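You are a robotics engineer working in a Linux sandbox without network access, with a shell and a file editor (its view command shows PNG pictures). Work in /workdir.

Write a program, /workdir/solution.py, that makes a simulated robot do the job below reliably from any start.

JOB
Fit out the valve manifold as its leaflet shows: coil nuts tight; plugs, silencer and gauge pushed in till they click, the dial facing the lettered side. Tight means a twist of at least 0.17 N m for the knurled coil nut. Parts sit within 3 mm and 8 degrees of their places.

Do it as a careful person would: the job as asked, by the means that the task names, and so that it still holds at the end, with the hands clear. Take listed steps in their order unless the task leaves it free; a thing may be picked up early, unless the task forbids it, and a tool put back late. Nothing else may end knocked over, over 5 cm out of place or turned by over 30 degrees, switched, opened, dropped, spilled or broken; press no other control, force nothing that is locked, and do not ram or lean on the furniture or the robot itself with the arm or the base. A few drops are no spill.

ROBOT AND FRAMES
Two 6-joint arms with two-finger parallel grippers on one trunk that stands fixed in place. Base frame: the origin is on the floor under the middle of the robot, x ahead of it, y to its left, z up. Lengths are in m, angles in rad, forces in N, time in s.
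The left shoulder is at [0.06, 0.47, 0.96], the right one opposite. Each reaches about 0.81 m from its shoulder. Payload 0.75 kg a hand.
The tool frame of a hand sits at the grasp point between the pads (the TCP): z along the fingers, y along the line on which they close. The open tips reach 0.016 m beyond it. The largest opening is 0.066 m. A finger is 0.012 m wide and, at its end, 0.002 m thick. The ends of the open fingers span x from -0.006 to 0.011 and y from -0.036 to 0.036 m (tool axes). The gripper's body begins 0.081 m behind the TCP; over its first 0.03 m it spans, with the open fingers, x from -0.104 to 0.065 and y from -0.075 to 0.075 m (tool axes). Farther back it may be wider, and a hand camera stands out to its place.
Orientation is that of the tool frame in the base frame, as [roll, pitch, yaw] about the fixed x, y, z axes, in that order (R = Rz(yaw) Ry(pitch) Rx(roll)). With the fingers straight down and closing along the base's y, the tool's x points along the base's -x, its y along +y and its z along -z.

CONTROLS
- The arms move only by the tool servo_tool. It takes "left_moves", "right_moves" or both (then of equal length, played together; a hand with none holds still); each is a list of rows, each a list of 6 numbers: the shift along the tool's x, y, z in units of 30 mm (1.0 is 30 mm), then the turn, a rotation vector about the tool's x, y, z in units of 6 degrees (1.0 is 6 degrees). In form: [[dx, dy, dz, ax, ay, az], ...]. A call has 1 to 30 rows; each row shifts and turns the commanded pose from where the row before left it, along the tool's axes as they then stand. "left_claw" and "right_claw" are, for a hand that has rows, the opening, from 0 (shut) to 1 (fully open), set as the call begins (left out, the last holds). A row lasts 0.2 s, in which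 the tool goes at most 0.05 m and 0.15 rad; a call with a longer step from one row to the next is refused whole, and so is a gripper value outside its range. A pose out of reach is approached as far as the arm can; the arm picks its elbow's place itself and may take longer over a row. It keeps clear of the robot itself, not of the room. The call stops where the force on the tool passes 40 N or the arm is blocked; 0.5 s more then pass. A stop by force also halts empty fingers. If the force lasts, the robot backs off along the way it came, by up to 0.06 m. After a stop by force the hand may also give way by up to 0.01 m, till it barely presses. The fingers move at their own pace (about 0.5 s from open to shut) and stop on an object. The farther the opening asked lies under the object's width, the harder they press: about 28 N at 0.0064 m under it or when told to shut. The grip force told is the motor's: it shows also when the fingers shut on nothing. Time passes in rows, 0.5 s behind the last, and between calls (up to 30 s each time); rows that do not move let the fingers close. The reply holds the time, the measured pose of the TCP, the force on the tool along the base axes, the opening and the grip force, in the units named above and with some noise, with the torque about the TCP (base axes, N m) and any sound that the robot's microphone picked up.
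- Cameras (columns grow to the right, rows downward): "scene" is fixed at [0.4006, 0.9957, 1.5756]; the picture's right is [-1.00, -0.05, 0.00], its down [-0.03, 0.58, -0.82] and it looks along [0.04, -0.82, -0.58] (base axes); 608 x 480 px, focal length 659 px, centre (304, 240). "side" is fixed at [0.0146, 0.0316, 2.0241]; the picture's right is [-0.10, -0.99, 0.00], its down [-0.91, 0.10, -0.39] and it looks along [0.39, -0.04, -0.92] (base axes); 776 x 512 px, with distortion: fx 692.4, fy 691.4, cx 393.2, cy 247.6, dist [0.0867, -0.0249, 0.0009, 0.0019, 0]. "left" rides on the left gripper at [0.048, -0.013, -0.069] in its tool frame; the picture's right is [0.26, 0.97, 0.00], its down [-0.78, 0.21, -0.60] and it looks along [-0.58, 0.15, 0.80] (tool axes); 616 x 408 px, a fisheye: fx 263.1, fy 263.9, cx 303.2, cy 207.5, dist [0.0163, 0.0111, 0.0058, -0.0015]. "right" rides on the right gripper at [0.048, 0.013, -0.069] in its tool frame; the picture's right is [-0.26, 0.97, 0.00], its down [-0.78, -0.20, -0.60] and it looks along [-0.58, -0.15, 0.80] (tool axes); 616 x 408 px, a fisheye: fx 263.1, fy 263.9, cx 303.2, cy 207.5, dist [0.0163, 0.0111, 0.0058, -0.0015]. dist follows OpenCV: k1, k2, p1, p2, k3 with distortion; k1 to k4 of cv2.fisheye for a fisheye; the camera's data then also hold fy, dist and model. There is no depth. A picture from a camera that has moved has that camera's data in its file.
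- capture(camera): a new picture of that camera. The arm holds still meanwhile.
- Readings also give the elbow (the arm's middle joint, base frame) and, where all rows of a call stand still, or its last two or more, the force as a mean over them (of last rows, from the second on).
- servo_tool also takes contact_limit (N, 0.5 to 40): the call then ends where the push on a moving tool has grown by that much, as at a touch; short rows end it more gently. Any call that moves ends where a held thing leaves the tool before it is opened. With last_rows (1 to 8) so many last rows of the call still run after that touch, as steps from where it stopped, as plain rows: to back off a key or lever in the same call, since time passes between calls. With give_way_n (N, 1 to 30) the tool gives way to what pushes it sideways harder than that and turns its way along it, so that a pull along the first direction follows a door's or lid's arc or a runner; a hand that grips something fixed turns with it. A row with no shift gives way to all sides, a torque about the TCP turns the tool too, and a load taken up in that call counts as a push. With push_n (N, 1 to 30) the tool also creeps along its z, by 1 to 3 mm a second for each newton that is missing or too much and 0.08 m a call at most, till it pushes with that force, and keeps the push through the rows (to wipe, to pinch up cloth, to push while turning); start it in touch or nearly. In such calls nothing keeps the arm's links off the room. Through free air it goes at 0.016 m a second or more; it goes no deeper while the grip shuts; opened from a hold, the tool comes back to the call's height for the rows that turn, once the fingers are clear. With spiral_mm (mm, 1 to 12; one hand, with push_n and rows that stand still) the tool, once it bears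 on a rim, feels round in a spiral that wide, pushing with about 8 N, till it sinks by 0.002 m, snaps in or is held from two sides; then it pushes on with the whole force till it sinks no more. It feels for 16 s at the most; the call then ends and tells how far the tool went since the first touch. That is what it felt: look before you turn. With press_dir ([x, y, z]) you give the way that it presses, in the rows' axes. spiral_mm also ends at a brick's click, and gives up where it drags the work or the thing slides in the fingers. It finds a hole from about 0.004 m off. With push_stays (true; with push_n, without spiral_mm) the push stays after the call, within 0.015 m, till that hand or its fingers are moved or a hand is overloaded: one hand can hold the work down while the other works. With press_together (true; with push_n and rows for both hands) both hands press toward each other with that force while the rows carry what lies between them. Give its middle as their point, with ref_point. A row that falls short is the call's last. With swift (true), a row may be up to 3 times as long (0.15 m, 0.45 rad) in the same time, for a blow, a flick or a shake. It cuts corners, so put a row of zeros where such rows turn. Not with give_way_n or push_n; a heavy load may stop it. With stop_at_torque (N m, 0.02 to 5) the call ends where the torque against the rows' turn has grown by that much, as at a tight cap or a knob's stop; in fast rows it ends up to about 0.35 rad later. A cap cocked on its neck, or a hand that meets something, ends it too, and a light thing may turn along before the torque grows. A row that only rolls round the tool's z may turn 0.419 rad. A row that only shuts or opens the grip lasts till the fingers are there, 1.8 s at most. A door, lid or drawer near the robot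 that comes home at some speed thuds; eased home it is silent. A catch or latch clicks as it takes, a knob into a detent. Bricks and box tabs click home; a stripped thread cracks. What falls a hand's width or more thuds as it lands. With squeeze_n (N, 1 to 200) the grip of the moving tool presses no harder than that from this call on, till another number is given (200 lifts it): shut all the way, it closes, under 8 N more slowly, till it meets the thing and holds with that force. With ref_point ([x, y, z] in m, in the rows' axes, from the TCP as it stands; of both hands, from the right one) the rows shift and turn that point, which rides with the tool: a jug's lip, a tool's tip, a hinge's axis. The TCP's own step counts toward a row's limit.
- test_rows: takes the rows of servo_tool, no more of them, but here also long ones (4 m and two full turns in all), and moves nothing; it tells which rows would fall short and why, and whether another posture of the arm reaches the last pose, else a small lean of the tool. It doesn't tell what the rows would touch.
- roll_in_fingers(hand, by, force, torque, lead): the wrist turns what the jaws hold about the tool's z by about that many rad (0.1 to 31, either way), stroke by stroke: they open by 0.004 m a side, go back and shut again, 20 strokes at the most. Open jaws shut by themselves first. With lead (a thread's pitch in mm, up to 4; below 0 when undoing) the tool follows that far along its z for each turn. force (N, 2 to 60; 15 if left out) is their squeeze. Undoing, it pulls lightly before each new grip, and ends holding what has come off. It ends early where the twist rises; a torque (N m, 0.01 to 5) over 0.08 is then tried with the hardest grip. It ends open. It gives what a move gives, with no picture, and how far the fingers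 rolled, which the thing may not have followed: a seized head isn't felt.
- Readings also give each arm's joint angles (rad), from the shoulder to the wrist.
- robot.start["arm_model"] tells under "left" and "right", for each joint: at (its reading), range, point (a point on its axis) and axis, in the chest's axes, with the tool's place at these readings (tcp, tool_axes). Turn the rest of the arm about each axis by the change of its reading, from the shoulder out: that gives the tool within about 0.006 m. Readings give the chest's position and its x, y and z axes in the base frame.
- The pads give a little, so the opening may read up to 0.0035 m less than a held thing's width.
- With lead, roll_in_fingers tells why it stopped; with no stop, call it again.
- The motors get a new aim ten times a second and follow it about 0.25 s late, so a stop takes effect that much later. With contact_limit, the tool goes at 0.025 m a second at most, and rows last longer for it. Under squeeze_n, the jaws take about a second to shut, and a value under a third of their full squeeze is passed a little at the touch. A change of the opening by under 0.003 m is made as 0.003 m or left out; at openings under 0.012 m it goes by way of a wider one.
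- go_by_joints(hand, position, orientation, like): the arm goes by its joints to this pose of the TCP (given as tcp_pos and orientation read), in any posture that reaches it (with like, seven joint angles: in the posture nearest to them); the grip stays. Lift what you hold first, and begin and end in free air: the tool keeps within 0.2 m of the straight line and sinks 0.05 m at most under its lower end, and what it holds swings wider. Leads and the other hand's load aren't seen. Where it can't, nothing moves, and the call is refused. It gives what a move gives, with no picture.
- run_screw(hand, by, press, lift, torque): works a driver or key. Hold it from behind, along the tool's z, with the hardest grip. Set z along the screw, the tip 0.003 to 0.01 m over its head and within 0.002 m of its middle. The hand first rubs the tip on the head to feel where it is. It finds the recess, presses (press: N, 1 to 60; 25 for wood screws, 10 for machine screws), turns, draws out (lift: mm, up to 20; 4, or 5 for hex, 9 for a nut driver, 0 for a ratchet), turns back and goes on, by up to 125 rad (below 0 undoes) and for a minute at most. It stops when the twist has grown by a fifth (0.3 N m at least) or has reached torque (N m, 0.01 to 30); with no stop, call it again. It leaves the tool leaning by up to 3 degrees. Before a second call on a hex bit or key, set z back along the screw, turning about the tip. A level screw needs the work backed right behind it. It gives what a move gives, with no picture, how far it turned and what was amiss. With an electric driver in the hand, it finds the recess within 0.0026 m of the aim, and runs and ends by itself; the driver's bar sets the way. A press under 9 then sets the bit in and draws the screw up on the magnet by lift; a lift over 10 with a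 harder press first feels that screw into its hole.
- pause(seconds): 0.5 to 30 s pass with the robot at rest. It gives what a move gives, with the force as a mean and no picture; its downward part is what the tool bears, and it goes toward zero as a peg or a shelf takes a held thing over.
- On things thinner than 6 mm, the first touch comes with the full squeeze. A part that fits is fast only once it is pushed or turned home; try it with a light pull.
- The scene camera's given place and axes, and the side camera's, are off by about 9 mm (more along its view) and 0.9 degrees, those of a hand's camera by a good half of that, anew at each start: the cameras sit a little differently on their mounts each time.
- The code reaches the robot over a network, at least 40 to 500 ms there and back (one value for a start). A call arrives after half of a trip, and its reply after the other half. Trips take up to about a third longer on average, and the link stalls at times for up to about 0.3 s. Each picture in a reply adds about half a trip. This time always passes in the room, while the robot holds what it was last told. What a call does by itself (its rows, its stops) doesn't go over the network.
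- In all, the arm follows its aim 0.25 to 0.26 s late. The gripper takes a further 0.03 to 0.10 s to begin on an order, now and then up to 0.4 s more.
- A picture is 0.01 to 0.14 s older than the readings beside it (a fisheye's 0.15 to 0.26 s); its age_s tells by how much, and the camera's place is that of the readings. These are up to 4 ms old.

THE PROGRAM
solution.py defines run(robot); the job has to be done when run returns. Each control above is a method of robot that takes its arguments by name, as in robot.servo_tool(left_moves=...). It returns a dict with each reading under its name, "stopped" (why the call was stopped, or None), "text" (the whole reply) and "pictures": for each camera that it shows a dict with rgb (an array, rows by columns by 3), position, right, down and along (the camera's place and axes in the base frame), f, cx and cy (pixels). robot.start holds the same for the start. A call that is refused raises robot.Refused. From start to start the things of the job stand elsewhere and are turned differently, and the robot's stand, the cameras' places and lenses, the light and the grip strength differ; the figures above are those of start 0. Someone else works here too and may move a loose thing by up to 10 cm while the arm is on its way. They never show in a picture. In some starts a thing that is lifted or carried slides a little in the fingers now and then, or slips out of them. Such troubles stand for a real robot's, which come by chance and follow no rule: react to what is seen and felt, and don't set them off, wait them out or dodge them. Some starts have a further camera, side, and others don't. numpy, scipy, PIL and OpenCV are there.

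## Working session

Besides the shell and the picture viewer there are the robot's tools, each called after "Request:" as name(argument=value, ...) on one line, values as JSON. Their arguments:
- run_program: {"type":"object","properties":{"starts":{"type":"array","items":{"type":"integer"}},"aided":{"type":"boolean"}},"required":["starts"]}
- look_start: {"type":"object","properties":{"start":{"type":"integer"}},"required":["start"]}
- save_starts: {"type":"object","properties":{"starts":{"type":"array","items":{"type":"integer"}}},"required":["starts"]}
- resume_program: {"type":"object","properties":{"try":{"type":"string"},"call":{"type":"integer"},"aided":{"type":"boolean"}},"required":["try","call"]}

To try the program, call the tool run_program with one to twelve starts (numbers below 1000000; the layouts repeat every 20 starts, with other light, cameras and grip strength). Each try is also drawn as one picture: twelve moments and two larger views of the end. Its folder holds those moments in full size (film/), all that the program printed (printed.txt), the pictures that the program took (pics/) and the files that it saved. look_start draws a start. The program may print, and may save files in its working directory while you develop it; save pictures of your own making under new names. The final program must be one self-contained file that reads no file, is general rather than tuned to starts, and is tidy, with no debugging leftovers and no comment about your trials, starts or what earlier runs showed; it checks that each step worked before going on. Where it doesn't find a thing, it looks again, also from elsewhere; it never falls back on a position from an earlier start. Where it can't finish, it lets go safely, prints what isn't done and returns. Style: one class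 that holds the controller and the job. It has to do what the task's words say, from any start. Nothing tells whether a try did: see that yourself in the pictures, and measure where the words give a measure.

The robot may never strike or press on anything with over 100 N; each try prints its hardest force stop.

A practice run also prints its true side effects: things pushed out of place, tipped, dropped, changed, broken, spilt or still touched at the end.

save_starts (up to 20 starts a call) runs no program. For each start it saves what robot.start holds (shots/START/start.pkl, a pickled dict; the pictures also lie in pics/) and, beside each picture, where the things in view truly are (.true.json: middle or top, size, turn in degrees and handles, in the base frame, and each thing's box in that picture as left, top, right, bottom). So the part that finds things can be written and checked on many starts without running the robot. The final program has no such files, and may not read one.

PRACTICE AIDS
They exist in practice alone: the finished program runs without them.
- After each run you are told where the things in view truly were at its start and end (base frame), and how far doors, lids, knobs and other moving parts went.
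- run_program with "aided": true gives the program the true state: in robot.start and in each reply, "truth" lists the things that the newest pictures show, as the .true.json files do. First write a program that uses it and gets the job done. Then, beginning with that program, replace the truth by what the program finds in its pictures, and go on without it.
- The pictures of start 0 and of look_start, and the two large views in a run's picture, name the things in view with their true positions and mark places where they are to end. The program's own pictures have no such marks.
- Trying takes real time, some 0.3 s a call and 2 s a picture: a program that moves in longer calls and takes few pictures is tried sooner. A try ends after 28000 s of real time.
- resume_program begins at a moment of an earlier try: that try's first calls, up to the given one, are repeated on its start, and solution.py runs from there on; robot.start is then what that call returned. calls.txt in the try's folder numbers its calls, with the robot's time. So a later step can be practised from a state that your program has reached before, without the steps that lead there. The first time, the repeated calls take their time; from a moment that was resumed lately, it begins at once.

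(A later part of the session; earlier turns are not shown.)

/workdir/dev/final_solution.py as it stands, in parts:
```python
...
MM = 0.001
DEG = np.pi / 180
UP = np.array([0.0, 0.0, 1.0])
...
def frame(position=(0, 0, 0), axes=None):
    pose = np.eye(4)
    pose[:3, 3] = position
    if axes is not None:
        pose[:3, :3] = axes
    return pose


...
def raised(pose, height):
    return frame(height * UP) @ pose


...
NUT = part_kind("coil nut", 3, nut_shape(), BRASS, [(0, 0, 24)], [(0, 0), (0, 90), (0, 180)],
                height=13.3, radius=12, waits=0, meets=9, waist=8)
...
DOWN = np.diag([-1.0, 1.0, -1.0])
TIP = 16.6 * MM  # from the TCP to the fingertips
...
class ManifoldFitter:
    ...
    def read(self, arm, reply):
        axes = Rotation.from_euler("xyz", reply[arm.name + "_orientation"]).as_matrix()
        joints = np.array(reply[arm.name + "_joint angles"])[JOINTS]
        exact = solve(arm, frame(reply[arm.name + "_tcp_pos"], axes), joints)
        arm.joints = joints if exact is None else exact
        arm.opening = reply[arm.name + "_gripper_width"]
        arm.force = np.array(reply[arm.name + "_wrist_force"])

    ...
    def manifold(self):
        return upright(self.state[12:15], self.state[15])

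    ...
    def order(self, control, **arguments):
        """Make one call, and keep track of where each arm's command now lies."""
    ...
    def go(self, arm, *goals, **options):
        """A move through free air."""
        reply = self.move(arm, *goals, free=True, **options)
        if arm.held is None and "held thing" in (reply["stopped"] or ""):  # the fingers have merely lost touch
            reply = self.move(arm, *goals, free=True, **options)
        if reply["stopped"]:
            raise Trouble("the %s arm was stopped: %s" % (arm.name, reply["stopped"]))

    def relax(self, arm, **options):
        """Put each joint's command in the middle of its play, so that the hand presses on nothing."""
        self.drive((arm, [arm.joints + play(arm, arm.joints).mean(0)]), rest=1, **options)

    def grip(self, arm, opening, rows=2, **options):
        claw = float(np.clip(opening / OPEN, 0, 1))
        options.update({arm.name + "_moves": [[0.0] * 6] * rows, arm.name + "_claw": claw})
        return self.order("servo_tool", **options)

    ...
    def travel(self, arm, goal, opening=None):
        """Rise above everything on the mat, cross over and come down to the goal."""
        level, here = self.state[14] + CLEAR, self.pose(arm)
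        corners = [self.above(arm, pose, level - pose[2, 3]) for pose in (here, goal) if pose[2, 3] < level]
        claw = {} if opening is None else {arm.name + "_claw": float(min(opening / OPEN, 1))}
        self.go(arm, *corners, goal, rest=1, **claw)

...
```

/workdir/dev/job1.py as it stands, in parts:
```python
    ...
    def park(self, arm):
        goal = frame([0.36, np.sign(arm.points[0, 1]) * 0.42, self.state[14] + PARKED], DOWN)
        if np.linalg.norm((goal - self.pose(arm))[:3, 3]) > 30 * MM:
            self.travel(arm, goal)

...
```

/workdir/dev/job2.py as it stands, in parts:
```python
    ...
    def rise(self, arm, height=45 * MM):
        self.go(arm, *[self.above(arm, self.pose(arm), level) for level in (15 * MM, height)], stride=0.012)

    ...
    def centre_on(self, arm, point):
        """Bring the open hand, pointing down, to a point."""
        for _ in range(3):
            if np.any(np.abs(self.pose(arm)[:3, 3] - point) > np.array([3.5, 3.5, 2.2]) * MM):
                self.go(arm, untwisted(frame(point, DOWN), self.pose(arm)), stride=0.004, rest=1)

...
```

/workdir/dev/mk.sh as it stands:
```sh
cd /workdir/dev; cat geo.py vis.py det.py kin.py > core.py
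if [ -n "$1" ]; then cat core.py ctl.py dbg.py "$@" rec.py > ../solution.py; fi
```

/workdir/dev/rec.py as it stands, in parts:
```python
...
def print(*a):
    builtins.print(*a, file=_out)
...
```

Request:
run_program(starts=[137,138,139,140,141,142,143,144,145,146,147,148])

```text
start 137: the program ran to its end; ended at 896 s after 459 calls; force stops 0; side effects: none; picture: runs/054_start137/film.png
truly, at the start (base frame, m): solenoid coil middle [0.572, 0.267, 0.766], turned -20.0 degrees; solenoid coil middle [0.577, 0.193, 0.766], turned -98.0 degrees; solenoid coil middle [0.571, 0.121, 0.766], turned -170.0 degrees; knurled coil nut middle [0.49, 0.26, 0.755], turned -90.0 degrees; knurled coil nut middle [0.49, 0.194, 0.755], turned -90.0 degrees; knurled coil nut middle [0.49, 0.128, 0.755], turned -90.0 degrees; pressure gauge middle [0.59, -0.21, 0.787], turned -90.0 degrees; blanking plug middle [0.52, -0.21, 0.772], turned -90.0 degrees; blanking plug middle [0.52, -0.29, 0.772], turned -90.0 degrees; bronze silencer middle [0.59, -0.29, 0.78], turned -90.0 degrees; valve kit board middle [0.52, -0.03, 0.754], turned -90.0 degrees; valve manifold middle [0.55, -0.03, 0.79], turned -90.0 degrees
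truly, at the end (base frame, m): solenoid coil middle [0.579, 0.024, 0.806], turned -91.0 degrees; solenoid coil middle [0.578, -0.032, 0.806], turned -91.0 degrees; solenoid coil middle [0.577, -0.088, 0.806], turned -90.0 degrees; knurled coil nut middle [0.572, 0.024, 0.832], turned -111.0 degrees; knurled coil nut middle [0.571, -0.032, 0.832], turned 3.0 degrees; knurled coil nut middle [0.57, -0.088, 0.832], turned 26.0 degrees; pressure gauge middle [0.52, 0.035, 0.82], turned -91.0 degrees; blanking plug middle [0.519, -0.013, 0.805], turned -75.0 degrees; blanking plug middle [0.518, -0.055, 0.805], turned -60.0 degrees; bronze silencer middle [0.518, -0.097, 0.813], turned -90.0 degrees; sliding jaw middle [0.61, 0.478, 0.751], turned 92.0 degrees; fixed jaw middle [0.61, 0.542, 0.751], turned 92.0 degrees; clamping knob middle [0.697, 0.458, 0.758], turned -90.0 degrees; aluminium billet middle [0.701, 0.54, 0.757], turned 2.0 degrees
fitting the coil 2: something is in the coil's way
fitting the coil 2: the coil slipped out of the fingers

start 138: the program ran to its end; ended at 816 s after 429 calls; force stops 1, the hardest at 40 N; side effects: none; picture: runs/054_start138/film.png
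truly, at the start (base frame, m): solenoid coil middle [0.572, 0.267, 0.766], turned -20.0 degrees; solenoid coil middle [0.577, 0.193, 0.766], turned -98.0 degrees; solenoid coil middle [0.571, 0.121, 0.766], turned -170.0 degrees; knurled coil nut middle [0.49, 0.26, 0.755], turned -90.0 degrees; knurled coil nut middle [0.49, 0.194, 0.755], turned -90.0 degrees; knurled coil nut middle [0.49, 0.128, 0.755], turned -90.0 degrees; pressure gauge middle [0.59, -0.21, 0.787], turned -90.0 degrees; blanking plug middle [0.52, -0.21, 0.772], turned -90.0 degrees; blanking plug middle [0.52, -0.29, 0.772], turned -90.0 degrees; bronze silencer middle [0.59, -0.29, 0.78], turned -90.0 degrees; valve kit board middle [0.52, -0.03, 0.754], turned -90.0 degrees; valve manifold middle [0.55, -0.03, 0.79], turned -90.0 degrees
truly, at the end (base frame, m): solenoid coil middle [0.576, 0.02, 0.806], turned -90.0 degrees; solenoid coil middle [0.575, -0.036, 0.806], turned -91.0 degrees; solenoid coil middle [0.575, -0.092, 0.806], turned -91.0 degrees; knurled coil nut middle [0.569, 0.02, 0.832], turned -114.0 degrees; knurled coil nut middle [0.568, -0.036, 0.832], turned -17.0 degrees; knurled coil nut middle [0.567, -0.092, 0.832], turned 27.0 degrees; pressure gauge middle [0.518, 0.031, 0.82], turned -91.0 degrees; blanking plug middle [0.517, -0.017, 0.805], turned -62.0 degrees; blanking plug middle [0.516, -0.059, 0.805], turned -76.0 degrees; bronze silencer middle [0.515, -0.101, 0.813], turned -76.0 degrees; sliding jaw middle [0.61, 0.478, 0.751], turned 92.0 degrees; fixed jaw middle [0.61, 0.542, 0.751], turned 92.0 degrees; clamping knob middle [0.697, 0.458, 0.758], turned -90.0 degrees; aluminium billet middle [0.701, 0.54, 0.757], turned 2.0 degrees

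start 139: the program ran to its end; ended at 943 s after 423 calls; force stops 1, the hardest at 40 N; side effects: none; picture: runs/054_start139/film.png
truly, at the start (base frame, m): solenoid coil middle [0.572, 0.267, 0.766], turned -20.0 degrees; solenoid coil middle [0.577, 0.193, 0.766], turned -98.0 degrees; solenoid coil middle [0.571, 0.121, 0.766], turned -170.0 degrees; knurled coil nut middle [0.49, 0.26, 0.755], turned -90.0 degrees; knurled coil nut middle [0.49, 0.194, 0.755], turned -90.0 degrees; knurled coil nut middle [0.49, 0.128, 0.755], turned -90.0 degrees; pressure gauge middle [0.59, -0.21, 0.787], turned -90.0 degrees; blanking plug middle [0.52, -0.21, 0.772], turned -90.0 degrees; blanking plug middle [0.52, -0.29, 0.772], turned -90.0 degrees; bronze silencer middle [0.59, -0.29, 0.78], turned -90.0 degrees; valve kit board middle [0.52, -0.03, 0.754], turned -90.0 degrees; valve manifold middle [0.55, -0.03, 0.79], turned -90.0 degrees
truly, at the end (base frame, m): solenoid coil middle [0.577, 0.021, 0.806], turned -91.0 degrees; solenoid coil middle [0.575, -0.035, 0.806], turned -91.0 degrees; solenoid coil middle [0.574, -0.091, 0.806], turned -91.0 degrees; knurled coil nut middle [0.57, 0.021, 0.832], turned -128.0 degrees; knurled coil nut middle [0.569, -0.035, 0.832], turned -21.0 degrees; knurled coil nut middle [0.567, -0.091, 0.832], turned 24.0 degrees; pressure gauge middle [0.518, 0.033, 0.82], turned -91.0 degrees; blanking plug middle [0.517, -0.015, 0.805], turned -74.0 degrees; blanking plug middle [0.516, -0.057, 0.805], turned -62.0 degrees; bronze silencer middle [0.515, -0.099, 0.813], turned -75.0 degrees; sliding jaw middle [0.61, 0.478, 0.751], turned 92.0 degrees; fixed jaw middle [0.61, 0.542, 0.751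], turned 92.0 degrees; clamping knob middle [0.697, 0.458, 0.758], turned -90.0 degrees; aluminium billet middle [0.701, 0.54, 0.757], turned 2.0 degrees

start 140: the program ran to its end; ended at 913 s after 438 calls; force stops 0; side effects: none; picture: runs/054_start140/film.png
truly, at the start (base frame, m): solenoid coil middle [0.572, 0.267, 0.766], turned -20.0 degrees; solenoid coil middle [0.577, 0.193, 0.766], turned -98.0 degrees; solenoid coil middle [0.571, 0.121, 0.766], turned -170.0 degrees; knurled coil nut middle [0.49, 0.26, 0.755], turned -90.0 degrees; knurled coil nut middle [0.49, 0.194, 0.755], turned -90.0 degrees; knurled coil nut middle [0.49, 0.128, 0.755], turned -90.0 degrees; pressure gauge middle [0.59, -0.21, 0.787], turned -90.0 degrees; blanking plug middle [0.52, -0.21, 0.772], turned -90.0 degrees; blanking plug middle [0.52, -0.29, 0.772], turned -90.0 degrees; bronze silencer middle [0.59, -0.29, 0.78], turned -90.0 degrees; valve kit board middle [0.52, -0.03, 0.754], turned -90.0 degrees; valve manifold middle [0.55, -0.03, 0.79], turned -90.0 degrees
truly, at the end (base frame, m): solenoid coil middle [0.583, 0.02, 0.806], turned -92.0 degrees; solenoid coil middle [0.581, -0.036, 0.806], turned -92.0 degrees; solenoid coil middle [0.58, -0.092, 0.806], turned -91.0 degrees; knurled coil nut middle [0.576, 0.02, 0.832], turned -95.0 degrees; knurled coil nut middle [0.575, -0.036, 0.832], turned -70.0 degrees; knurled coil nut middle [0.573, -0.092, 0.832], turned 24.0 degrees; pressure gauge middle [0.525, 0.032, 0.82], turned -92.0 degrees; blanking plug middle [0.523, -0.016, 0.805], turned -77.0 degrees; blanking plug middle [0.522, -0.058, 0.805], turned -61.0 degrees; bronze silencer middle [0.521,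 -0.1, 0.813], turned -74.0 degrees; sliding jaw middle [0.61, 0.478, 0.751], turned 92.0 degrees; fixed jaw middle [0.61, 0.542, 0.751], turned 92.0 degrees; clamping knob middle [0.697, 0.458, 0.758], turned -90.0 degrees; aluminium billet middle [0.701, 0.54, 0.757], turned 2.0 degrees
fitting the coil 3: the coil slipped out of the fingers
fitting the coil nut 2: the coil nut isn't where it was

start 141: the program ran to its end; ended at 911 s after 436 calls; force stops 2, the hardest at 40 N; side effects: none; picture: runs/054_start141/film.png
truly, at the start (base frame, m): solenoid coil middle [0.572, 0.267, 0.766], turned -20.0 degrees; solenoid coil middle [0.577, 0.193, 0.766], turned -98.0 degrees; solenoid coil middle [0.571, 0.121, 0.766], turned -170.0 degrees; knurled coil nut middle [0.49, 0.26, 0.755], turned -90.0 degrees; knurled coil nut middle [0.49, 0.194, 0.755], turned -90.0 degrees; knurled coil nut middle [0.49, 0.128, 0.755], turned -90.0 degrees; pressure gauge middle [0.59, -0.21, 0.787], turned -90.0 degrees; blanking plug middle [0.52, -0.21, 0.772], turned -90.0 degrees; blanking plug middle [0.52, -0.29, 0.772], turned -90.0 degrees; bronze silencer middle [0.59, -0.29, 0.78], turned -90.0 degrees; valve kit board middle [0.52, -0.03, 0.754], turned -90.0 degrees; valve manifold middle [0.55, -0.03, 0.79], turned -90.0 degrees
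truly, at the end (base frame, m): solenoid coil middle [0.551, 0.011, 0.806], turned -91.0 degrees; solenoid coil middle [0.55, -0.044, 0.806], turned -91.0 degrees; solenoid coil middle [0.55, -0.101, 0.806], turned -91.0 degrees; knurled coil nut middle [0.544, 0.012, 0.832], turned -71.0 degrees; knurled coil nut middle [0.543, -0.044, 0.832], turned -23.0 degrees; knurled coil nut middle [0.542, -0.1, 0.832], turned 24.0 degrees; pressure gauge middle [0.492, 0.022, 0.82], turned -91.0 degrees; blanking plug middle [0.491, -0.026, 0.805], turned -76.0 degrees; blanking plug middle [0.491, -0.068, 0.805], turned -60.0 degrees; bronze silencer middle [0.49, -0.11, 0.813], turned -73.0 degrees; sliding jaw middle [0.61, 0.478, 0.751], turned 92.0 degrees; fixed jaw middle [0.61, 0.542, 0.751], turned 92.0 degrees; clamping knob middle [0.697, 0.458, 0.758], turned -90.0 degrees; aluminium billet middle [0.701, 0.54, 0.757], turned 2.0 degrees
fitting the coil nut 3: the coil nut isn't where it was

start 142: the program ran to its end; ended at 892 s after 455 calls; force stops 0; side effects: none; picture: runs/054_start142/film.png
truly, at the start (base frame, m): solenoid coil middle [0.572, 0.267, 0.766], turned -20.0 degrees; solenoid coil middle [0.577, 0.193, 0.766], turned -98.0 degrees; solenoid coil middle [0.571, 0.121, 0.766], turned -170.0 degrees; knurled coil nut middle [0.49, 0.26, 0.755], turned -90.0 degrees; knurled coil nut middle [0.49, 0.194, 0.755], turned -90.0 degrees; knurled coil nut middle [0.49, 0.128, 0.755], turned -90.0 degrees; pressure gauge middle [0.59, -0.21, 0.787], turned -90.0 degrees; blanking plug middle [0.52, -0.21, 0.772], turned -90.0 degrees; blanking plug middle [0.52, -0.29, 0.772], turned -90.0 degrees; bronze silencer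 middle [0.59, -0.29, 0.78], turned -90.0 degrees; valve kit board middle [0.52, -0.03, 0.754], turned -90.0 degrees; valve manifold middle [0.55, -0.03, 0.79], turned -90.0 degrees
truly, at the end (base frame, m): solenoid coil middle [0.58, 0.025, 0.806], turned -92.0 degrees; solenoid coil middle [0.579, -0.031, 0.806], turned -91.0 degrees; solenoid coil middle [0.578, -0.087, 0.806], turned -91.0 degrees; knurled coil nut middle [0.573, 0.025, 0.832], turned -113.0 degrees; knurled coil nut middle [0.572, -0.031, 0.832], turned 13.0 degrees; knurled coil nut middle [0.57, -0.087, 0.832], turned 7.0 degrees; pressure gauge middle [0.522, 0.036, 0.82], turned -91.0 degrees; blanking plug middle [0.52, -0.012, 0.805], turned -63.0 degrees; blanking plug middle [0.519, -0.054, 0.805], turned -79.0 degrees; bronze silencer middle [0.518, -0.096, 0.813], turned -74.0 degrees; sliding jaw middle [0.61, 0.478, 0.751], turned 92.0 degrees; fixed jaw middle [0.61, 0.542, 0.751], turned 92.0 degrees; clamping knob middle [0.697, 0.458, 0.758], turned -90.0 degrees; aluminium billet middle [0.701, 0.54, 0.757], turned 2.0 degrees

start 143: the program ran to its end; ended at 1064 s after 490 calls; force stops 1, the hardest at 46 N; side effects: none; picture: runs/054_start143/film.png
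truly, at the start (base frame, m): solenoid coil middle [0.572, 0.267, 0.766], turned -20.0 degrees; solenoid coil middle [0.577, 0.193, 0.766], turned -98.0 degrees; solenoid coil middle [0.571, 0.121, 0.766], turned -170.0 degrees; knurled coil nut middle [0.49, 0.26, 0.755], turned -90.0 degrees; knurled coil nut middle [0.49, 0.194, 0.755], turned -90.0 degrees; knurled coil nut middle [0.49, 0.128, 0.755], turned -90.0 degrees; pressure gauge middle [0.59, -0.21, 0.787], turned -90.0 degrees; blanking plug middle [0.52, -0.21, 0.772], turned -90.0 degrees; blanking plug middle [0.52, -0.29, 0.772], turned -90.0 degrees; bronze silencer middle [0.59, -0.29, 0.78], turned -90.0 degrees; valve manifold middle [0.55, -0.03, 0.79], turned -90.0 degrees; valve kit board middle [0.52, -0.03, 0.754], turned -90.0 degrees
truly, at the end (base frame, m): solenoid coil middle [0.583, 0.021, 0.806], turned -92.0 degrees; solenoid coil middle [0.582, -0.035, 0.806], turned -92.0 degrees; solenoid coil middle [0.579, -0.091, 0.806], turned -91.0 degrees; knurled coil nut middle [0.576, 0.022, 0.832], turned -108.0 degrees; knurled coil nut middle [0.574, -0.034, 0.832], turned -5.0 degrees; knurled coil nut middle [0.573, -0.09, 0.832], turned 16.0 degrees; pressure gauge middle [0.525, 0.033, 0.82], turned -92.0 degrees; blanking plug middle [0.523, -0.015, 0.805], turned -81.0 degrees; blanking plug middle [0.522, -0.057, 0.805], turned -60.0 degrees; bronze silencer middle [0.52, -0.099, 0.813], turned -75.0 degrees; sliding jaw middle [0.61, 0.478, 0.751], turned 92.0 degrees; fixed jaw middle [0.61, 0.542, 0.751], turned 92.0 degrees; clamping knob middle [0.697, 0.458, 0.758], turned -90.0 degrees; aluminium billet middle [0.701, 0.54, 0.757], turned 2.0 degrees
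fitting the coil 3: something is in the coil's way
fitting the gauge in port P: the gauge slipped out of the fingers

start 144: the program ran to its end; ended at 947 s after 465 calls; force stops 0; side effects: none; picture: runs/054_start144/film.png
truly, at the start (base frame, m): solenoid coil middle [0.572, 0.267, 0.766], turned -20.0 degrees; solenoid coil middle [0.577, 0.193, 0.766], turned -98.0 degrees; solenoid coil middle [0.571, 0.121, 0.766], turned -170.0 degrees; knurled coil nut middle [0.49, 0.26, 0.755], turned -90.0 degrees; knurled coil nut middle [0.49, 0.194, 0.755], turned -90.0 degrees; knurled coil nut middle [0.49, 0.128, 0.755], turned -90.0 degrees; pressure gauge middle [0.59, -0.21, 0.787], turned -90.0 degrees; blanking plug middle [0.52, -0.21, 0.772], turned -90.0 degrees; blanking plug middle [0.52, -0.29, 0.772], turned -90.0 degrees; bronze silencer middle [0.59, -0.29, 0.78], turned -90.0 degrees; valve kit board middle [0.52, -0.03, 0.754], turned -90.0 degrees; valve manifold middle [0.55, -0.03, 0.79], turned -90.0 degrees; sliding jaw middle [0.61, 0.478, 0.751], turned 92.0 degrees
truly, at the end (base frame, m): solenoid coil middle [0.578, 0.024, 0.806], turned -89.0 degrees; solenoid coil middle [0.578, -0.032, 0.806], turned -90.0 degrees; solenoid coil middle [0.578, -0.088, 0.806], turned -89.0 degrees; knurled coil nut middle [0.571, 0.024, 0.832], turned -123.0 degrees; knurled coil nut middle [0.571, -0.032, 0.832], turned 20.0 degrees; knurled coil nut middle [0.571, -0.088, 0.832], turned 25.0 degrees; pressure gauge middle [0.519, 0.034, 0.82], turned -90.0 degrees; blanking plug middle [0.519, -0.014, 0.805], turned -61.0 degrees; blanking plug middle [0.519, -0.056, 0.805], turned -75.0 degrees; bronze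 silencer middle [0.519, -0.098, 0.813], turned -73.0 degrees; sliding jaw middle [0.61, 0.478, 0.751], turned 92.0 degrees; fixed jaw middle [0.61, 0.542, 0.751], turned 92.0 degrees; clamping knob middle [0.697, 0.458, 0.758], turned -90.0 degrees; aluminium billet middle [0.701, 0.54, 0.757], turned 2.0 degrees

start 145: the program ran to its end; ended at 919 s after 444 calls; force stops 0; side effects: none; picture: runs/054_start145/film.png
truly, at the start (base frame, m): solenoid coil middle [0.572, 0.267, 0.766], turned -20.0 degrees; solenoid coil middle [0.577, 0.193, 0.766], turned -98.0 degrees; solenoid coil middle [0.571, 0.121, 0.766], turned -170.0 degrees; knurled coil nut middle [0.49, 0.26, 0.755], turned -90.0 degrees; knurled coil nut middle [0.49, 0.194, 0.755], turned -90.0 degrees; knurled coil nut middle [0.49, 0.128, 0.755], turned -90.0 degrees; pressure gauge middle [0.59, -0.21, 0.787], turned -90.0 degrees; blanking plug middle [0.52, -0.21, 0.772], turned -90.0 degrees; blanking plug middle [0.52, -0.29, 0.772], turned -90.0 degrees; bronze silencer middle [0.59, -0.29, 0.78], turned -90.0 degrees; valve manifold middle [0.55, -0.03, 0.79], turned -90.0 degrees; valve kit board middle [0.52, -0.03, 0.754], turned -90.0 degrees
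truly, at the end (base frame, m): solenoid coil middle [0.576, 0.026, 0.806], turned -88.0 degrees; solenoid coil middle [0.578, -0.03, 0.806], turned -88.0 degrees; solenoid coil middle [0.58, -0.086, 0.806], turned -88.0 degrees; knurled coil nut middle [0.569, 0.026, 0.832], turned -116.0 degrees; knurled coil nut middle [0.571, -0.03, 0.832], turned -4.0 degrees; knurled coil nut middle [0.573, -0.086, 0.832], turned 25.0 degrees; pressure gauge middle [0.517, 0.034, 0.82], turned -88.0 degrees; blanking plug middle [0.518, -0.014, 0.805], turned -74.0 degrees; blanking plug middle [0.52, -0.056, 0.805], turned -57.0 degrees; bronze silencer middle [0.522, -0.098, 0.813], turned -85.0 degrees; sliding jaw middle [0.61, 0.478, 0.751], turned 92.0 degrees; fixed jaw middle [0.61, 0.542, 0.751], turned 92.0 degrees; clamping knob middle [0.697, 0.458, 0.758], turned -90.0 degrees; aluminium billet middle [0.701, 0.54, 0.757], turned 2.0 degrees

start 146: the program ran to its end; ended at 820 s after 422 calls; force stops 0; side effects: none; picture: runs/054_start146/film.png
truly, at the start (base frame, m): solenoid coil middle [0.572, 0.267, 0.766], turned -20.0 degrees; solenoid coil middle [0.577, 0.193, 0.766], turned -98.0 degrees; solenoid coil middle [0.571, 0.121, 0.766], turned -170.0 degrees; knurled coil nut middle [0.49, 0.26, 0.755], turned -90.0 degrees; knurled coil nut middle [0.49, 0.194, 0.755], turned -90.0 degrees; knurled coil nut middle [0.49, 0.128, 0.755], turned -90.0 degrees; pressure gauge middle [0.59, -0.21, 0.787], turned -90.0 degrees; blanking plug middle [0.52, -0.21, 0.772], turned -90.0 degrees; blanking plug middle [0.52, -0.29, 0.772], turned -90.0 degrees; bronze silencer middle [0.59, -0.29, 0.78], turned -90.0 degrees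; valve manifold middle [0.55, -0.03, 0.79], turned -90.0 degrees; valve kit board middle [0.52, -0.03, 0.754], turned -90.0 degrees
truly, at the end (base frame, m): solenoid coil middle [0.578, 0.023, 0.806], turned -89.0 degrees; solenoid coil middle [0.577, -0.033, 0.806], turned -91.0 degrees; solenoid coil middle [0.577, -0.088, 0.806], turned -89.0 degrees; knurled coil nut middle [0.571, 0.023, 0.832], turned -152.0 degrees; knurled coil nut middle [0.571, -0.033, 0.832], turned -19.0 degrees; knurled coil nut middle [0.57, -0.089, 0.832], turned 25.0 degrees; pressure gauge middle [0.519, 0.034, 0.82], turned -90.0 degrees; blanking plug middle [0.519, -0.014, 0.805], turned -76.0 degrees; blanking plug middle [0.518, -0.056, 0.805], turned -59.0 degrees; bronze silencer middle [0.518, -0.098, 0.813], turned -89.0 degrees; sliding jaw middle [0.61, 0.478, 0.751], turned 92.0 degrees; fixed jaw middle [0.61, 0.542, 0.751], turned 92.0 degrees; clamping knob middle [0.697, 0.458, 0.758], turned -90.0 degrees; aluminium billet middle [0.701, 0.54, 0.757], turned 2.0 degrees
fitting the coil nut 3: the coil nut isn't where it was

start 147: the program ran to its end; ended at 846 s after 432 calls; force stops 0; side effects: none; picture: runs/054_start147/film.png
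truly, at the start (base frame, m): solenoid coil middle [0.572, 0.267, 0.766], turned -20.0 degrees; solenoid coil middle [0.577, 0.193, 0.766], turned -98.0 degrees; solenoid coil middle [0.571, 0.121, 0.766], turned -170.0 degrees; knurled coil nut middle [0.49, 0.26, 0.755], turned -90.0 degrees; knurled coil nut middle [0.49, 0.194, 0.755], turned -90.0 degrees; knurled coil nut middle [0.49, 0.128, 0.755], turned -90.0 degrees; pressure gauge middle [0.59, -0.21, 0.787], turned -90.0 degrees; blanking plug middle [0.52, -0.21, 0.772], turned -90.0 degrees; blanking plug middle [0.52, -0.29, 0.772], turned -90.0 degrees; bronze silencer middle [0.59, -0.29, 0.78], turned -90.0 degrees; valve kit board middle [0.52, -0.03, 0.754], turned -90.0 degrees; valve manifold middle [0.55, -0.03, 0.79], turned -90.0 degrees
truly, at the end (base frame, m): solenoid coil middle [0.574, 0.023, 0.806], turned -89.0 degrees; solenoid coil middle [0.574, -0.033, 0.806], turned -89.0 degrees; solenoid coil middle [0.575, -0.089, 0.806], turned -89.0 degrees; knurled coil nut middle [0.567, 0.023, 0.832], turned -137.0 degrees; knurled coil nut middle [0.568, -0.033, 0.832], turned -20.0 degrees; knurled coil nut middle [0.568, -0.089, 0.832], turned 19.0 degrees; pressure gauge middle [0.515, 0.032, 0.82], turned -90.0 degrees; blanking plug middle [0.515, -0.016, 0.805], turned -60.0 degrees; blanking plug middle [0.516, -0.058, 0.805], turned -59.0 degrees; bronze silencer middle [0.517, -0.1, 0.813], turned -57.0 degrees; sliding jaw middle [0.61, 0.478, 0.751], turned 92.0 degrees; fixed jaw middle [0.61, 0.542, 0.751], turned 92.0 degrees; clamping knob middle [0.697, 0.458, 0.758], turned -90.0 degrees; aluminium billet middle [0.701, 0.54, 0.757], turned 2.0 degrees

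start 148: the program ran to its end; ended at 859 s after 448 calls; force stops 0; side effects: none; picture: runs/054_start148/film.png
truly, at the start (base frame, m): solenoid coil middle [0.572, 0.267, 0.766], turned -20.0 degrees; solenoid coil middle [0.577, 0.193, 0.766], turned -98.0 degrees; solenoid coil middle [0.571, 0.121, 0.766], turned -170.0 degrees; knurled coil nut middle [0.49, 0.26, 0.755], turned -90.0 degrees; knurled coil nut middle [0.49, 0.194, 0.755], turned -90.0 degrees; knurled coil nut middle [0.49, 0.128, 0.755], turned -90.0 degrees; pressure gauge middle [0.59, -0.21, 0.787], turned -90.0 degrees; blanking plug middle [0.52, -0.21, 0.772], turned -90.0 degrees; blanking plug middle [0.52, -0.29, 0.772], turned -90.0 degrees; bronze silencer middle [0.59, -0.29, 0.78], turned -90.0 degrees; valve kit board middle [0.52, -0.03, 0.754], turned -90.0 degrees; valve manifold middle [0.55, -0.03, 0.79], turned -90.0 degrees; fixed jaw middle [0.61, 0.542, 0.751], turned 92.0 degrees; fixed jaw middle [0.61, 0.898, 0.751], turned -92.0 degrees
truly, at the end (base frame, m): solenoid coil middle [0.582, 0.017, 0.806], turned -91.0 degrees; solenoid coil middle [0.581, -0.039, 0.806], turned -91.0 degrees; solenoid coil middle [0.58, -0.095, 0.806], turned -91.0 degrees; knurled coil nut middle [0.575, 0.017, 0.832], turned -112.0 degrees; knurled coil nut middle [0.574, -0.039, 0.832], turned -21.0 degrees; knurled coil nut middle [0.573, -0.095, 0.832], turned 22.0 degrees; pressure gauge middle [0.523, 0.028, 0.82], turned -91.0 degrees; blanking plug middle [0.522, -0.02, 0.805], turned -78.0 degrees; blanking plug middle [0.521, -0.062, 0.805], turned -60.0 degrees; bronze silencer middle [0.521, -0.104, 0.813], turned -72.0 degrees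; sliding jaw middle [0.61, 0.478, 0.751], turned 92.0 degrees; fixed jaw middle [0.61, 0.542, 0.751], turned 92.0 degrees; clamping knob middle [0.697, 0.458, 0.758], turned -90.0 degrees; aluminium billet middle [0.701, 0.54, 0.757], turned 2.0 degrees
```

```bash
cd /workdir/runs; ls 054_start143; head -3 054_start143/calls.txt | cut -c1-300; for d in 054_start*; do echo $d snaps $(grep -ci "snap" $d/calls.txt) tight $(grep -c "0\.21" $d/calls.txt) thud $(grep -c thud $d/calls.txt); done; cat ../dev/res.sh ../dev/xp.py ../dev/rec.py; ls ../dev/old; cmp ../solution.py 054_start143/solution.py && echo same
```

```text
calls.txt
film
film.png
pics
printed.txt
solution.py
1 5.5 s servo_tool
2 9.0 s servo_tool
3 13.5 s servo_tool
054_start137 snaps 0 tight 0 thud 0
054_start138 snaps 0 tight 0 thud 0
054_start139 snaps 0 tight 0 thud 0
054_start140 snaps 0 tight 0 thud 0
054_start141 snaps 0 tight 0 thud 0
054_start142 snaps 0 tight 0 thud 0
054_start143 snaps 0 tight 0 thud 0
054_start144 snaps 0 tight 0 thud 0
054_start145 snaps 0 tight 0 thud 0
054_start146 snaps 0 tight 0 thud 0
054_start147 snaps 0 tight 0 thud 0
054_start148 snaps 0 tight 0 thud 0
# usage: res.sh RUN CHECKPOINT BODYFILE files...   (BODYFILE: body of run(), with `self`)
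cd /workdir/dev
run=$1; ck=$2; body=$3; shift 3
{ echo; echo; echo "def run(robot):"; echo "    self = ManifoldFitter.restore(robot, '$(base64 -w0 ../runs/$run/ck_$ck.pkl)')"; echo "    left, right = self.arms"; sed 's/^/    /' $body; } > /tmp/tail.py
sh mk.sh "$@" /tmp/tail.py
python3 -c "import ast;ast.parse(open('/workdir/solution.py').read())"
grep "CHECKPOINT $ck " ../runs/$run/dbg.txt


def run(robot):
    self = ManifoldFitter(robot)
    self.find_work()
    for arm in self.arms:
        self.survey(arm)
    self.home = self.manifold()
    self.checkpoint = lambda name: None
    V = [(10, 3.5, 8, 0, (-30, 69, 60)), (9, 8, 8, 0, (-30, 69, 60)), (10, 3.5, 8, 0, (0, 102, 36)), (9, 7, 8, 6, (0, 102, 36))]
    k = int(robot.start['pictures']['scene']['rgb'].sum()) % 4
    for self.variant in V[k:] + V[:k]:
        try:
            self.bring(self.arms[1], upright((0.425, -0.065, self.state[14]), 0))
            print('VARIANT', self.variant)
            self.put_back()
        except Trouble as t:
            print('TROUBLE', t); self.shaken = True; self.recover()
        print('END')


import pickle, traceback, time, builtins
np.set_printoptions(suppress=True, linewidth=200)
_out = open('dbg.txt', 'w', buffering=1)
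def print(*a):
    builtins.print(*a, file=_out)
class Rec:
    def __init__(s, r):
        s.r = r; s.start = r.start; s.Refused = r.Refused; s.log = [('start', {}, r.start)]
    def __getattr__(s, n):
        def f(**kw):
            o = getattr(s.r, n)(**kw); s.log.append((n, kw, o)); return o
        return f
_run = run
def run(robot):
    r = Rec(robot)
    try: _run(r)
    except Exception: print(traceback.format_exc()[-600:]); builtins.print('CRASH')
    pickle.dump(r.log, open('log.pkl', 'wb'))
ctl.py
ctl_c7.py
ctl_c9a.py
det.py
det_c10a.py
det_c11.py
det_c4.py
det_c9a.py
job1.py
job1_variant.py
job2.py
job2_c10a.py
job2_c11.py
job2_c4.py
job2_c7.py
job2_c8a.py
job2_c9a.py
kin.py
kin_c10a.py
vis.py
vis_c11.py
same
```

View /workdir/runs/054_start143/film.png

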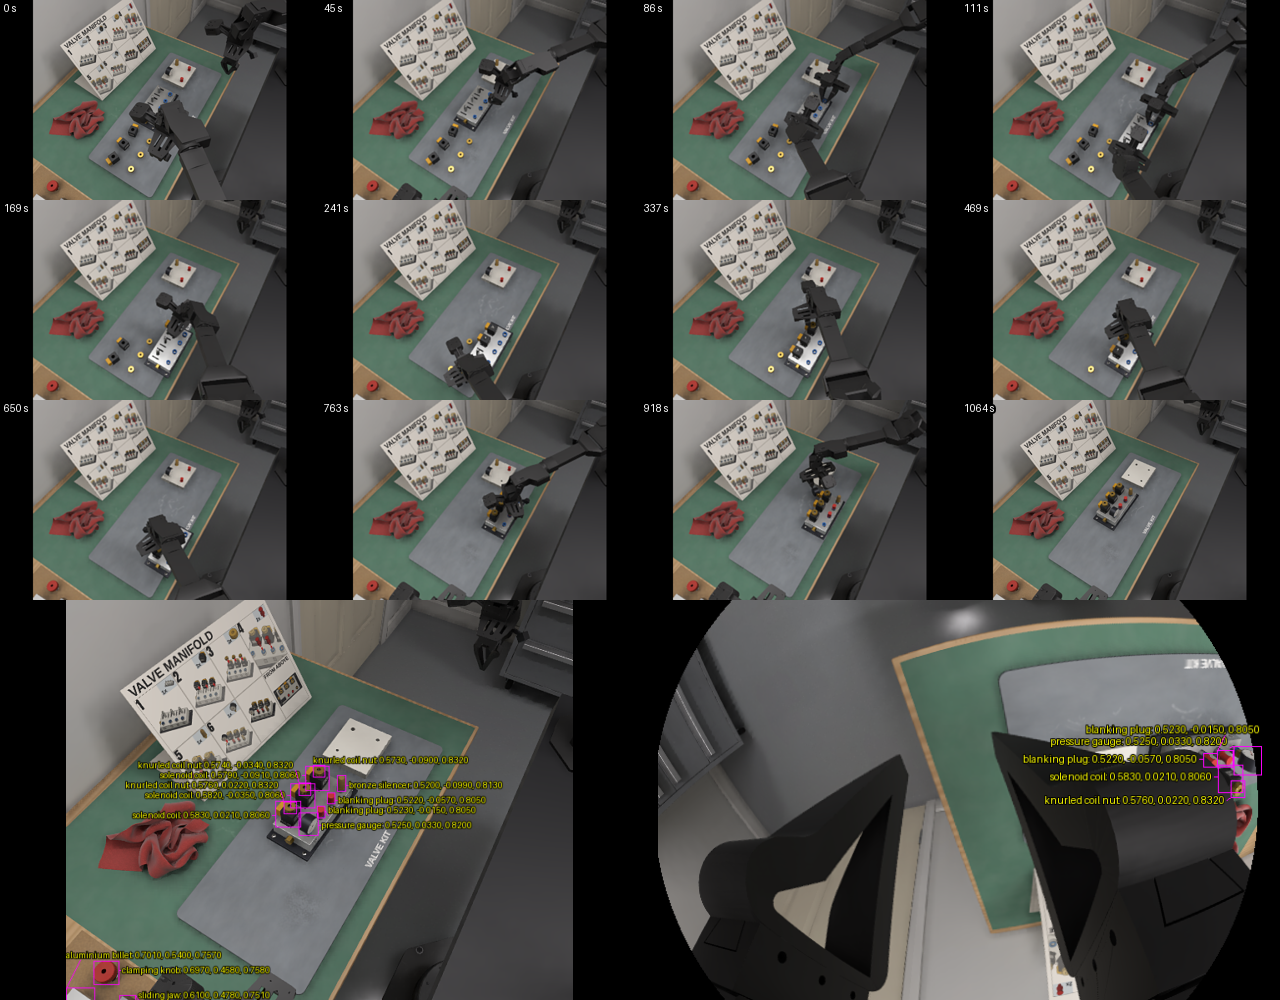

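```bash
cd /workdir/dev; cat > /tmp/body.py <<'E'
arm = right
place = self.manifold() @ self.seats[5].pose
middle = place[:3, 3] + (NUT.waist + TIP - 2.5 * MM) * UP
goal = frame(middle, DOWN)
self.travel(arm, raised(goal, 40 * MM), 38 * MM)
self.go(arm, goal, stride=0.004, rest=1)
self.centre_on(arm, middle)
self.relax(arm, right_claw=0.0)
first = arm.joints[5]
for k in range(14):
    self.order('servo_tool', right_moves=[[0, 0, 0, 0, 0, 0.008 / (6 * DEG)]] + [[0.0] * 6] * 3)
    tz = self.robot.log[-1][2]['right_wrist_torque'][2]
    print('TWIST', k, round((arm.joints[5] - first) / DEG, 2), tz)
    if abs(tz) > 0.26:
        break
self.grip(arm, 38 * MM)
self.rise(arm)
self.park(arm)
E
sh res.sh 053_start128 coilnut3 /tmp/body.py job1.py job2.py; grep -n "stop_at_torque=0.21" ../runs/053_start128/dbg.txt | cut -c1-120; grep -B8 "CHECKPOINT coilnut3" ../runs/053_start128/dbg.txt | cut -c1-130
```

```text
CHECKPOINT coilnut3 call 384 clock 3234
360: #173[397] l servo 14 stop_at_torque=0.21 p [427.2  51.  845. ] F [-4  5  0] w 22.1 g 33 Tz 0.23 
365: #178[405] l servo 14 stop_at_torque=0.21 p [426.9  50.2 845.2] F [-2  3  0] w 23.4 g 33 Tz -0.09 stopped in row 5 (
611: #311[698] l servo 15 stop_at_torque=0.21 p [427.8 106.2 847.4] F [-1  0  1] w 22.1 g 33 Tz -0.13 stopped in row 7 (
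710: #381[871] l servo 15 stop_at_torque=0.21 p [428.5 162.5 847.8] F [-3  2  0] w 22.4 g 32 Tz 0.03 stopped in row 3 (l
 #381[871] l servo 15 stop_at_torque=0.21 p [428.5 162.5 847.8] F [-3  2  0] w 22.4 g 32 Tz 0.03 stopped in row 3 (left hand): the
 #382[872] l servo 2 claw=0.58 p [428.5 162.6 847.9] F [-3  3 -1] w 38.3 g 0 Tz 0.01 
 #383[874] l servo 5  p [428.4 162.9 894.7] F [-1  0 -6] w 38.3 g 0 Tz 0.00 
fit106 manifold sup 0.8  590 [406.31 106.04 747.89] [-0.47 -0.6  -0.67]
absorb 3.53 [  0.91   2.37  -4.64   7.69  17.45 -29.28] [405.89 106.16 747.47 -11.97]
fit107 seated coil nut sup 0.89  180 [428.58 162.46 825.34] [-0.33  0.19 -4.24]
SEATED coil nut 3 [ 0.47 -0.01  0.46  0.11  0.79 -3.58]
   reverse False
CHECKPOINT coilnut3 call 384 clock 3234
```

```bash
cd /workdir/dev; grep -n "r servo.*stop_at_torque=0.21" ../runs/053*/dbg.txt | cut -c1-130; sh res.sh 053_start136 coilnut3 /tmp/body.py job1.py job2.py
```

```text
../runs/053_start133/dbg.txt:721: #397[872] r servo 15 stop_at_torque=0.21 p [421.7 -44.5 845.8] F [-1  1  0] w 22.2 g 28 Tz -0.12
../runs/053_start134/dbg.txt:696: #376[862] r servo 15 stop_at_torque=0.21 p [426.2 -46.4 846.8] F [1 2 0] w 22.2 g 33 Tz -0.13 st
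../runs/053_start136/dbg.txt:676: #367[771] r servo 14 stop_at_torque=0.21 p [432.  -46.4 848.5] F [-4 -5  0] w 22.1 g 30 Tz -0.17
CHECKPOINT coilnut3 call 370 clock 3188
```

Request:
resume_program(try="053_start136", call=370)

```text
start 136: the program ran to its end; ended at 801 s after 12 calls; force stops 0; side effects: none; picture: runs/055_start136/film.png
truly, at the start (base frame, m): solenoid coil middle [0.572, 0.267, 0.766], turned -20.0 degrees; solenoid coil middle [0.577, 0.193, 0.766], turned -98.0 degrees; solenoid coil middle [0.571, 0.121, 0.766], turned -170.0 degrees; knurled coil nut middle [0.49, 0.26, 0.755], turned -90.0 degrees; knurled coil nut middle [0.49, 0.194, 0.755], turned -90.0 degrees; knurled coil nut middle [0.49, 0.128, 0.755], turned -90.0 degrees; pressure gauge middle [0.59, -0.21, 0.787], turned -90.0 degrees; blanking plug middle [0.52, -0.21, 0.772], turned -90.0 degrees; blanking plug middle [0.52, -0.29, 0.772], turned -90.0 degrees; bronze silencer middle [0.59, -0.29, 0.78], turned -90.0 degrees; valve manifold middle [0.55, -0.03, 0.79], turned -90.0 degrees; valve kit board middle [0.52, -0.03, 0.754], turned -90.0 degrees
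truly, at the end (base frame, m): solenoid coil middle [0.435, -0.045, 0.806], turned -88.0 degrees; solenoid coil middle [0.436, -0.101, 0.806], turned -88.0 degrees; solenoid coil middle [0.438, -0.157, 0.806], turned -88.0 degrees; knurled coil nut middle [0.43, -0.101, 0.832], turned -108.0 degrees; knurled coil nut middle [0.431, -0.157, 0.832], turned -19.0 degrees; knurled coil nut middle [0.428, -0.045, 0.832], turned 53.0 degrees; pressure gauge middle [0.59, -0.211, 0.787], turned -90.0 degrees; blanking plug middle [0.52, -0.211, 0.772], turned -90.0 degrees; blanking plug middle [0.52, -0.291, 0.772], turned -90.0 degrees; bronze silencer middle [0.59, -0.291, 0.78], turned -90.0 degrees; sliding jaw middle [0.61, 0.478, 0.751], turned 92.0 degrees; fixed jaw middle [0.61, 0.542, 0.751], turned 92.0 degrees; valve manifold middle [0.408, -0.102, 0.79], turned -88.0 degrees; clamping knob middle [0.697, 0.458, 0.758], turned -90.0 degrees; aluminium billet middle [0.701, 0.54, 0.757], turned 2.0 degrees
```

```bash
cd /workdir/dev; cp final_solution.py ../solution.py; cut -c1-150 ../runs/055_start136/dbg.txt; cmp ../solution.py ../runs/054_start143/solution.py && echo "final restored"
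```

```text
 #1[781] r servo 29 claw=0.58 p [425.5 -46.4 881.1] F [6 6 4] w 38.1 g 0 Tz 0.04 
 #2[784] r servo 10  p [427.6 -45.5 847.7] F [5 5 3] w 38.1 g 0 Tz -0.03 
 #3[785] r servo 2 claw=0.00 p [427.9 -46.7 847.4] F [-10 -14  -1] w 23.2 g 30 Tz 0.02 
 #4[786] r servo 4  p [428.  -46.7 847.4] F [-7 -9  0] w 23.2 g 30 Tz 0.13 
TWIST 0 -0.01 0.13
 #5[788] r servo 4  p [428.  -46.7 847.4] F [-7 -9  0] w 23.2 g 30 Tz 0.14 
TWIST 1 -0.01 0.14
 #6[789] r servo 4  p [428.  -46.6 847.4] F [5 5 0] w 23.2 g 30 Tz 0.20 
TWIST 2 0.19 0.2
 #7[790] r servo 4  p [428.  -46.6 847.4] F [ -7 -10   0] w 23.2 g 30 Tz 0.24 
TWIST 3 0.89 0.24
 #8[792] r servo 4  p [428.  -46.6 847.4] F [-6 -8 -1] w 23.2 g 30 Tz 0.18 
TWIST 4 1.26 0.18
 #9[793] r servo 4  p [428.  -46.6 847.4] F [-7 -8 -1] w 23.2 g 30 Tz 0.29 
TWIST 5 1.67 0.29
 #10[795] r servo 2 claw=0.58 p [428.2 -46.4 847.7] F [-6 -6 -3] w 38.1 g 0 Tz 0.02 
 #11[796] r servo 5  p [429.4 -44.7 896.3] F [-2 -2 -5] w 38.1 g 0 Tz 0.01 
 #12[801] r servo 17  p [ 355.9 -420.1  996.2] F [10  2  2] w 38.1 g 0 Tz -0.03 
final restored
```

```bash
cd /workdir/dev; python3 -c "
import json,glob
f=sorted(glob.glob('/workdir/shots/0/pics/*right*.true.json')+glob.glob('/workdir/shots/0/*right*.true.json')+glob.glob('/workdir/shots/0/**/*side*.true.json',recursive=True))
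print(f); print(open(f[-1]).read()[:900])"
cat > /tmp/body.py <<'E'
arm = right
place = self.manifold() @ self.seats[5].pose
middle = place[:3, 3] + (NUT.waist + TIP - 2.5 * MM) * UP
goal = frame(middle, DOWN)
self.travel(arm, raised(goal, 40 * MM), 38 * MM)
self.go(arm, goal, stride=0.004, rest=1)
self.centre_on(arm, middle)
def truth():
    t = self.robot.capture(camera='right').get('truth')
    return [(x.get('name'), x.get('middle'), x.get('turn', x.get('turn_deg', x))) for x in t if 'nut' in str(x) or 'manifold' in str(x)] if isinstance(t, list) else t
def step(angle, tag):
    self.robot.servo_tool(right_moves=[[0, 0, 0, 0, 0, angle / (6 * DEG)]] + [[0.0] * 6] * 4)
    r = self.robot.log[-1][2]; self.read(arm, r)
    state['cmd'] += angle
    print(tag, 'cmd %.2f joint %.2f lag %.2f Tz %.2f' % (state['cmd'] / DEG, (arm.joints[5] - first) / DEG, (state['cmd'] - arm.joints[5] + first) / DEG, r['right_wrist_torque'][2]), r['stopped'] or '')
    return state['cmd'] - arm.joints[5] + first
print(truth())
state, first = dict(cmd=0.0), arm.joints[5]
for k in range(6): step(0.02, 'free+')
for k in range(6): step(-0.02, 'free-')
self.grip(arm, 0, rows=4)
print(truth())
for k in range(6): step(-0.01, 'undo')
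for k in range(14): step(-0.05, 'undo')
print(truth())
for k in range(60):
    lag = step(0.02, 'do')
    if k % 6 == 5: print(truth())
    if lag > 0.034: break
print(truth())
self.grip(arm, 38 * MM)
E
sh res.sh 053_start136 coilnut3 /tmp/body.py job1.py job2.py
```

```text
['/workdir/shots/0/pics/000_right.true.json', '/workdir/shots/0/pics/000_side.true.json']
{"time_s": 0.0, "things": [{"name": "solenoid coil", "centre": [0.572, 0.267, 0.766], "size": [0.03, 0.046, 0.037], "yaw": -20.0, "tilt": 0, "foot_top_z": [0.748, 0.785], "box": [240, 235, 268, 259]}, {"name": "solenoid coil", "centre": [0.577, 0.193, 0.766], "size": [0.03, 0.046, 0.037], "yaw": -98.0, "tilt": 0, "foot_top_z": [0.748, 0.785], "box": [281, 227, 301, 255]}, {"name": "solenoid coil", "centre": [0.571, 0.121, 0.766], "size": [0.03, 0.046, 0.037], "yaw": -170.0, "tilt": 0, "foot_top_z": [0.748, 0.785], "box": [314, 228, 341, 253]}, {"name": "knurled coil nut", "centre": [0.49, 0.26, 0.755], "size": [0.023, 0.023, 0.014], "yaw": -90.0, "tilt": 0, "foot_top_z": [0.748, 0.762], "box": [252, 280, 266, 294]}, {"name": "knurled coil nut", "centre": [0.49, 0.194, 0.755], "size": [0.023, 0.023, 0.014], "yaw": -90.0, "tilt": 0, "foot_top_z": [0.748, 0.762], "box": [287, 277, 300, 290]
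CHECKPOINT coilnut3 call 370 clock 3188
```

Request:
resume_program(try="053_start136", call=370, aided=true)

```text
start 136: the program ran to its end; ended at 939 s after 110 calls; force stops 0; side effects: none; picture: runs/056_start136/film.png
truly, at the start (base frame, m): solenoid coil middle [0.572, 0.267, 0.766], turned -20.0 degrees; solenoid coil middle [0.577, 0.193, 0.766], turned -98.0 degrees; solenoid coil middle [0.571, 0.121, 0.766], turned -170.0 degrees; knurled coil nut middle [0.49, 0.26, 0.755], turned -90.0 degrees; knurled coil nut middle [0.49, 0.194, 0.755], turned -90.0 degrees; knurled coil nut middle [0.49, 0.128, 0.755], turned -90.0 degrees; pressure gauge middle [0.59, -0.21, 0.787], turned -90.0 degrees; blanking plug middle [0.52, -0.21, 0.772], turned -90.0 degrees; blanking plug middle [0.52, -0.29, 0.772], turned -90.0 degrees; bronze silencer middle [0.59, -0.29, 0.78], turned -90.0 degrees; valve manifold middle [0.55, -0.03, 0.79], turned -90.0 degrees; valve kit board middle [0.52, -0.03, 0.754], turned -90.0 degrees
truly, at the end (base frame, m): solenoid coil middle [0.435, -0.046, 0.806], turned -90.0 degrees; solenoid coil middle [0.436, -0.102, 0.806], turned -89.0 degrees; solenoid coil middle [0.438, -0.158, 0.806], turned -88.0 degrees; knurled coil nut middle [0.43, -0.102, 0.832], turned -108.0 degrees; knurled coil nut middle [0.431, -0.158, 0.832], turned -19.0 degrees; knurled coil nut middle [0.428, -0.046, 0.832], turned 41.0 degrees; pressure gauge middle [0.59, -0.211, 0.787], turned -90.0 degrees; blanking plug middle [0.52, -0.211, 0.772], turned -90.0 degrees; blanking plug middle [0.52, -0.291, 0.772], turned -90.0 degrees; bronze silencer middle [0.59, -0.291, 0.78], turned -90.0 degrees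; valve manifold middle [0.408, -0.102, 0.79], turned -89.0 degrees; valve kit board middle [0.52, -0.031, 0.754], turned -90.0 degrees; sliding jaw middle [0.61, 0.478, 0.751], turned 92.0 degrees; fixed jaw middle [0.61, 0.542, 0.751], turned 92.0 degrees; clamping knob middle [0.697, 0.458, 0.758], turned -90.0 degrees; leaflet middle [0.843, -0.157, 0.873], turned -86.0 degrees
```

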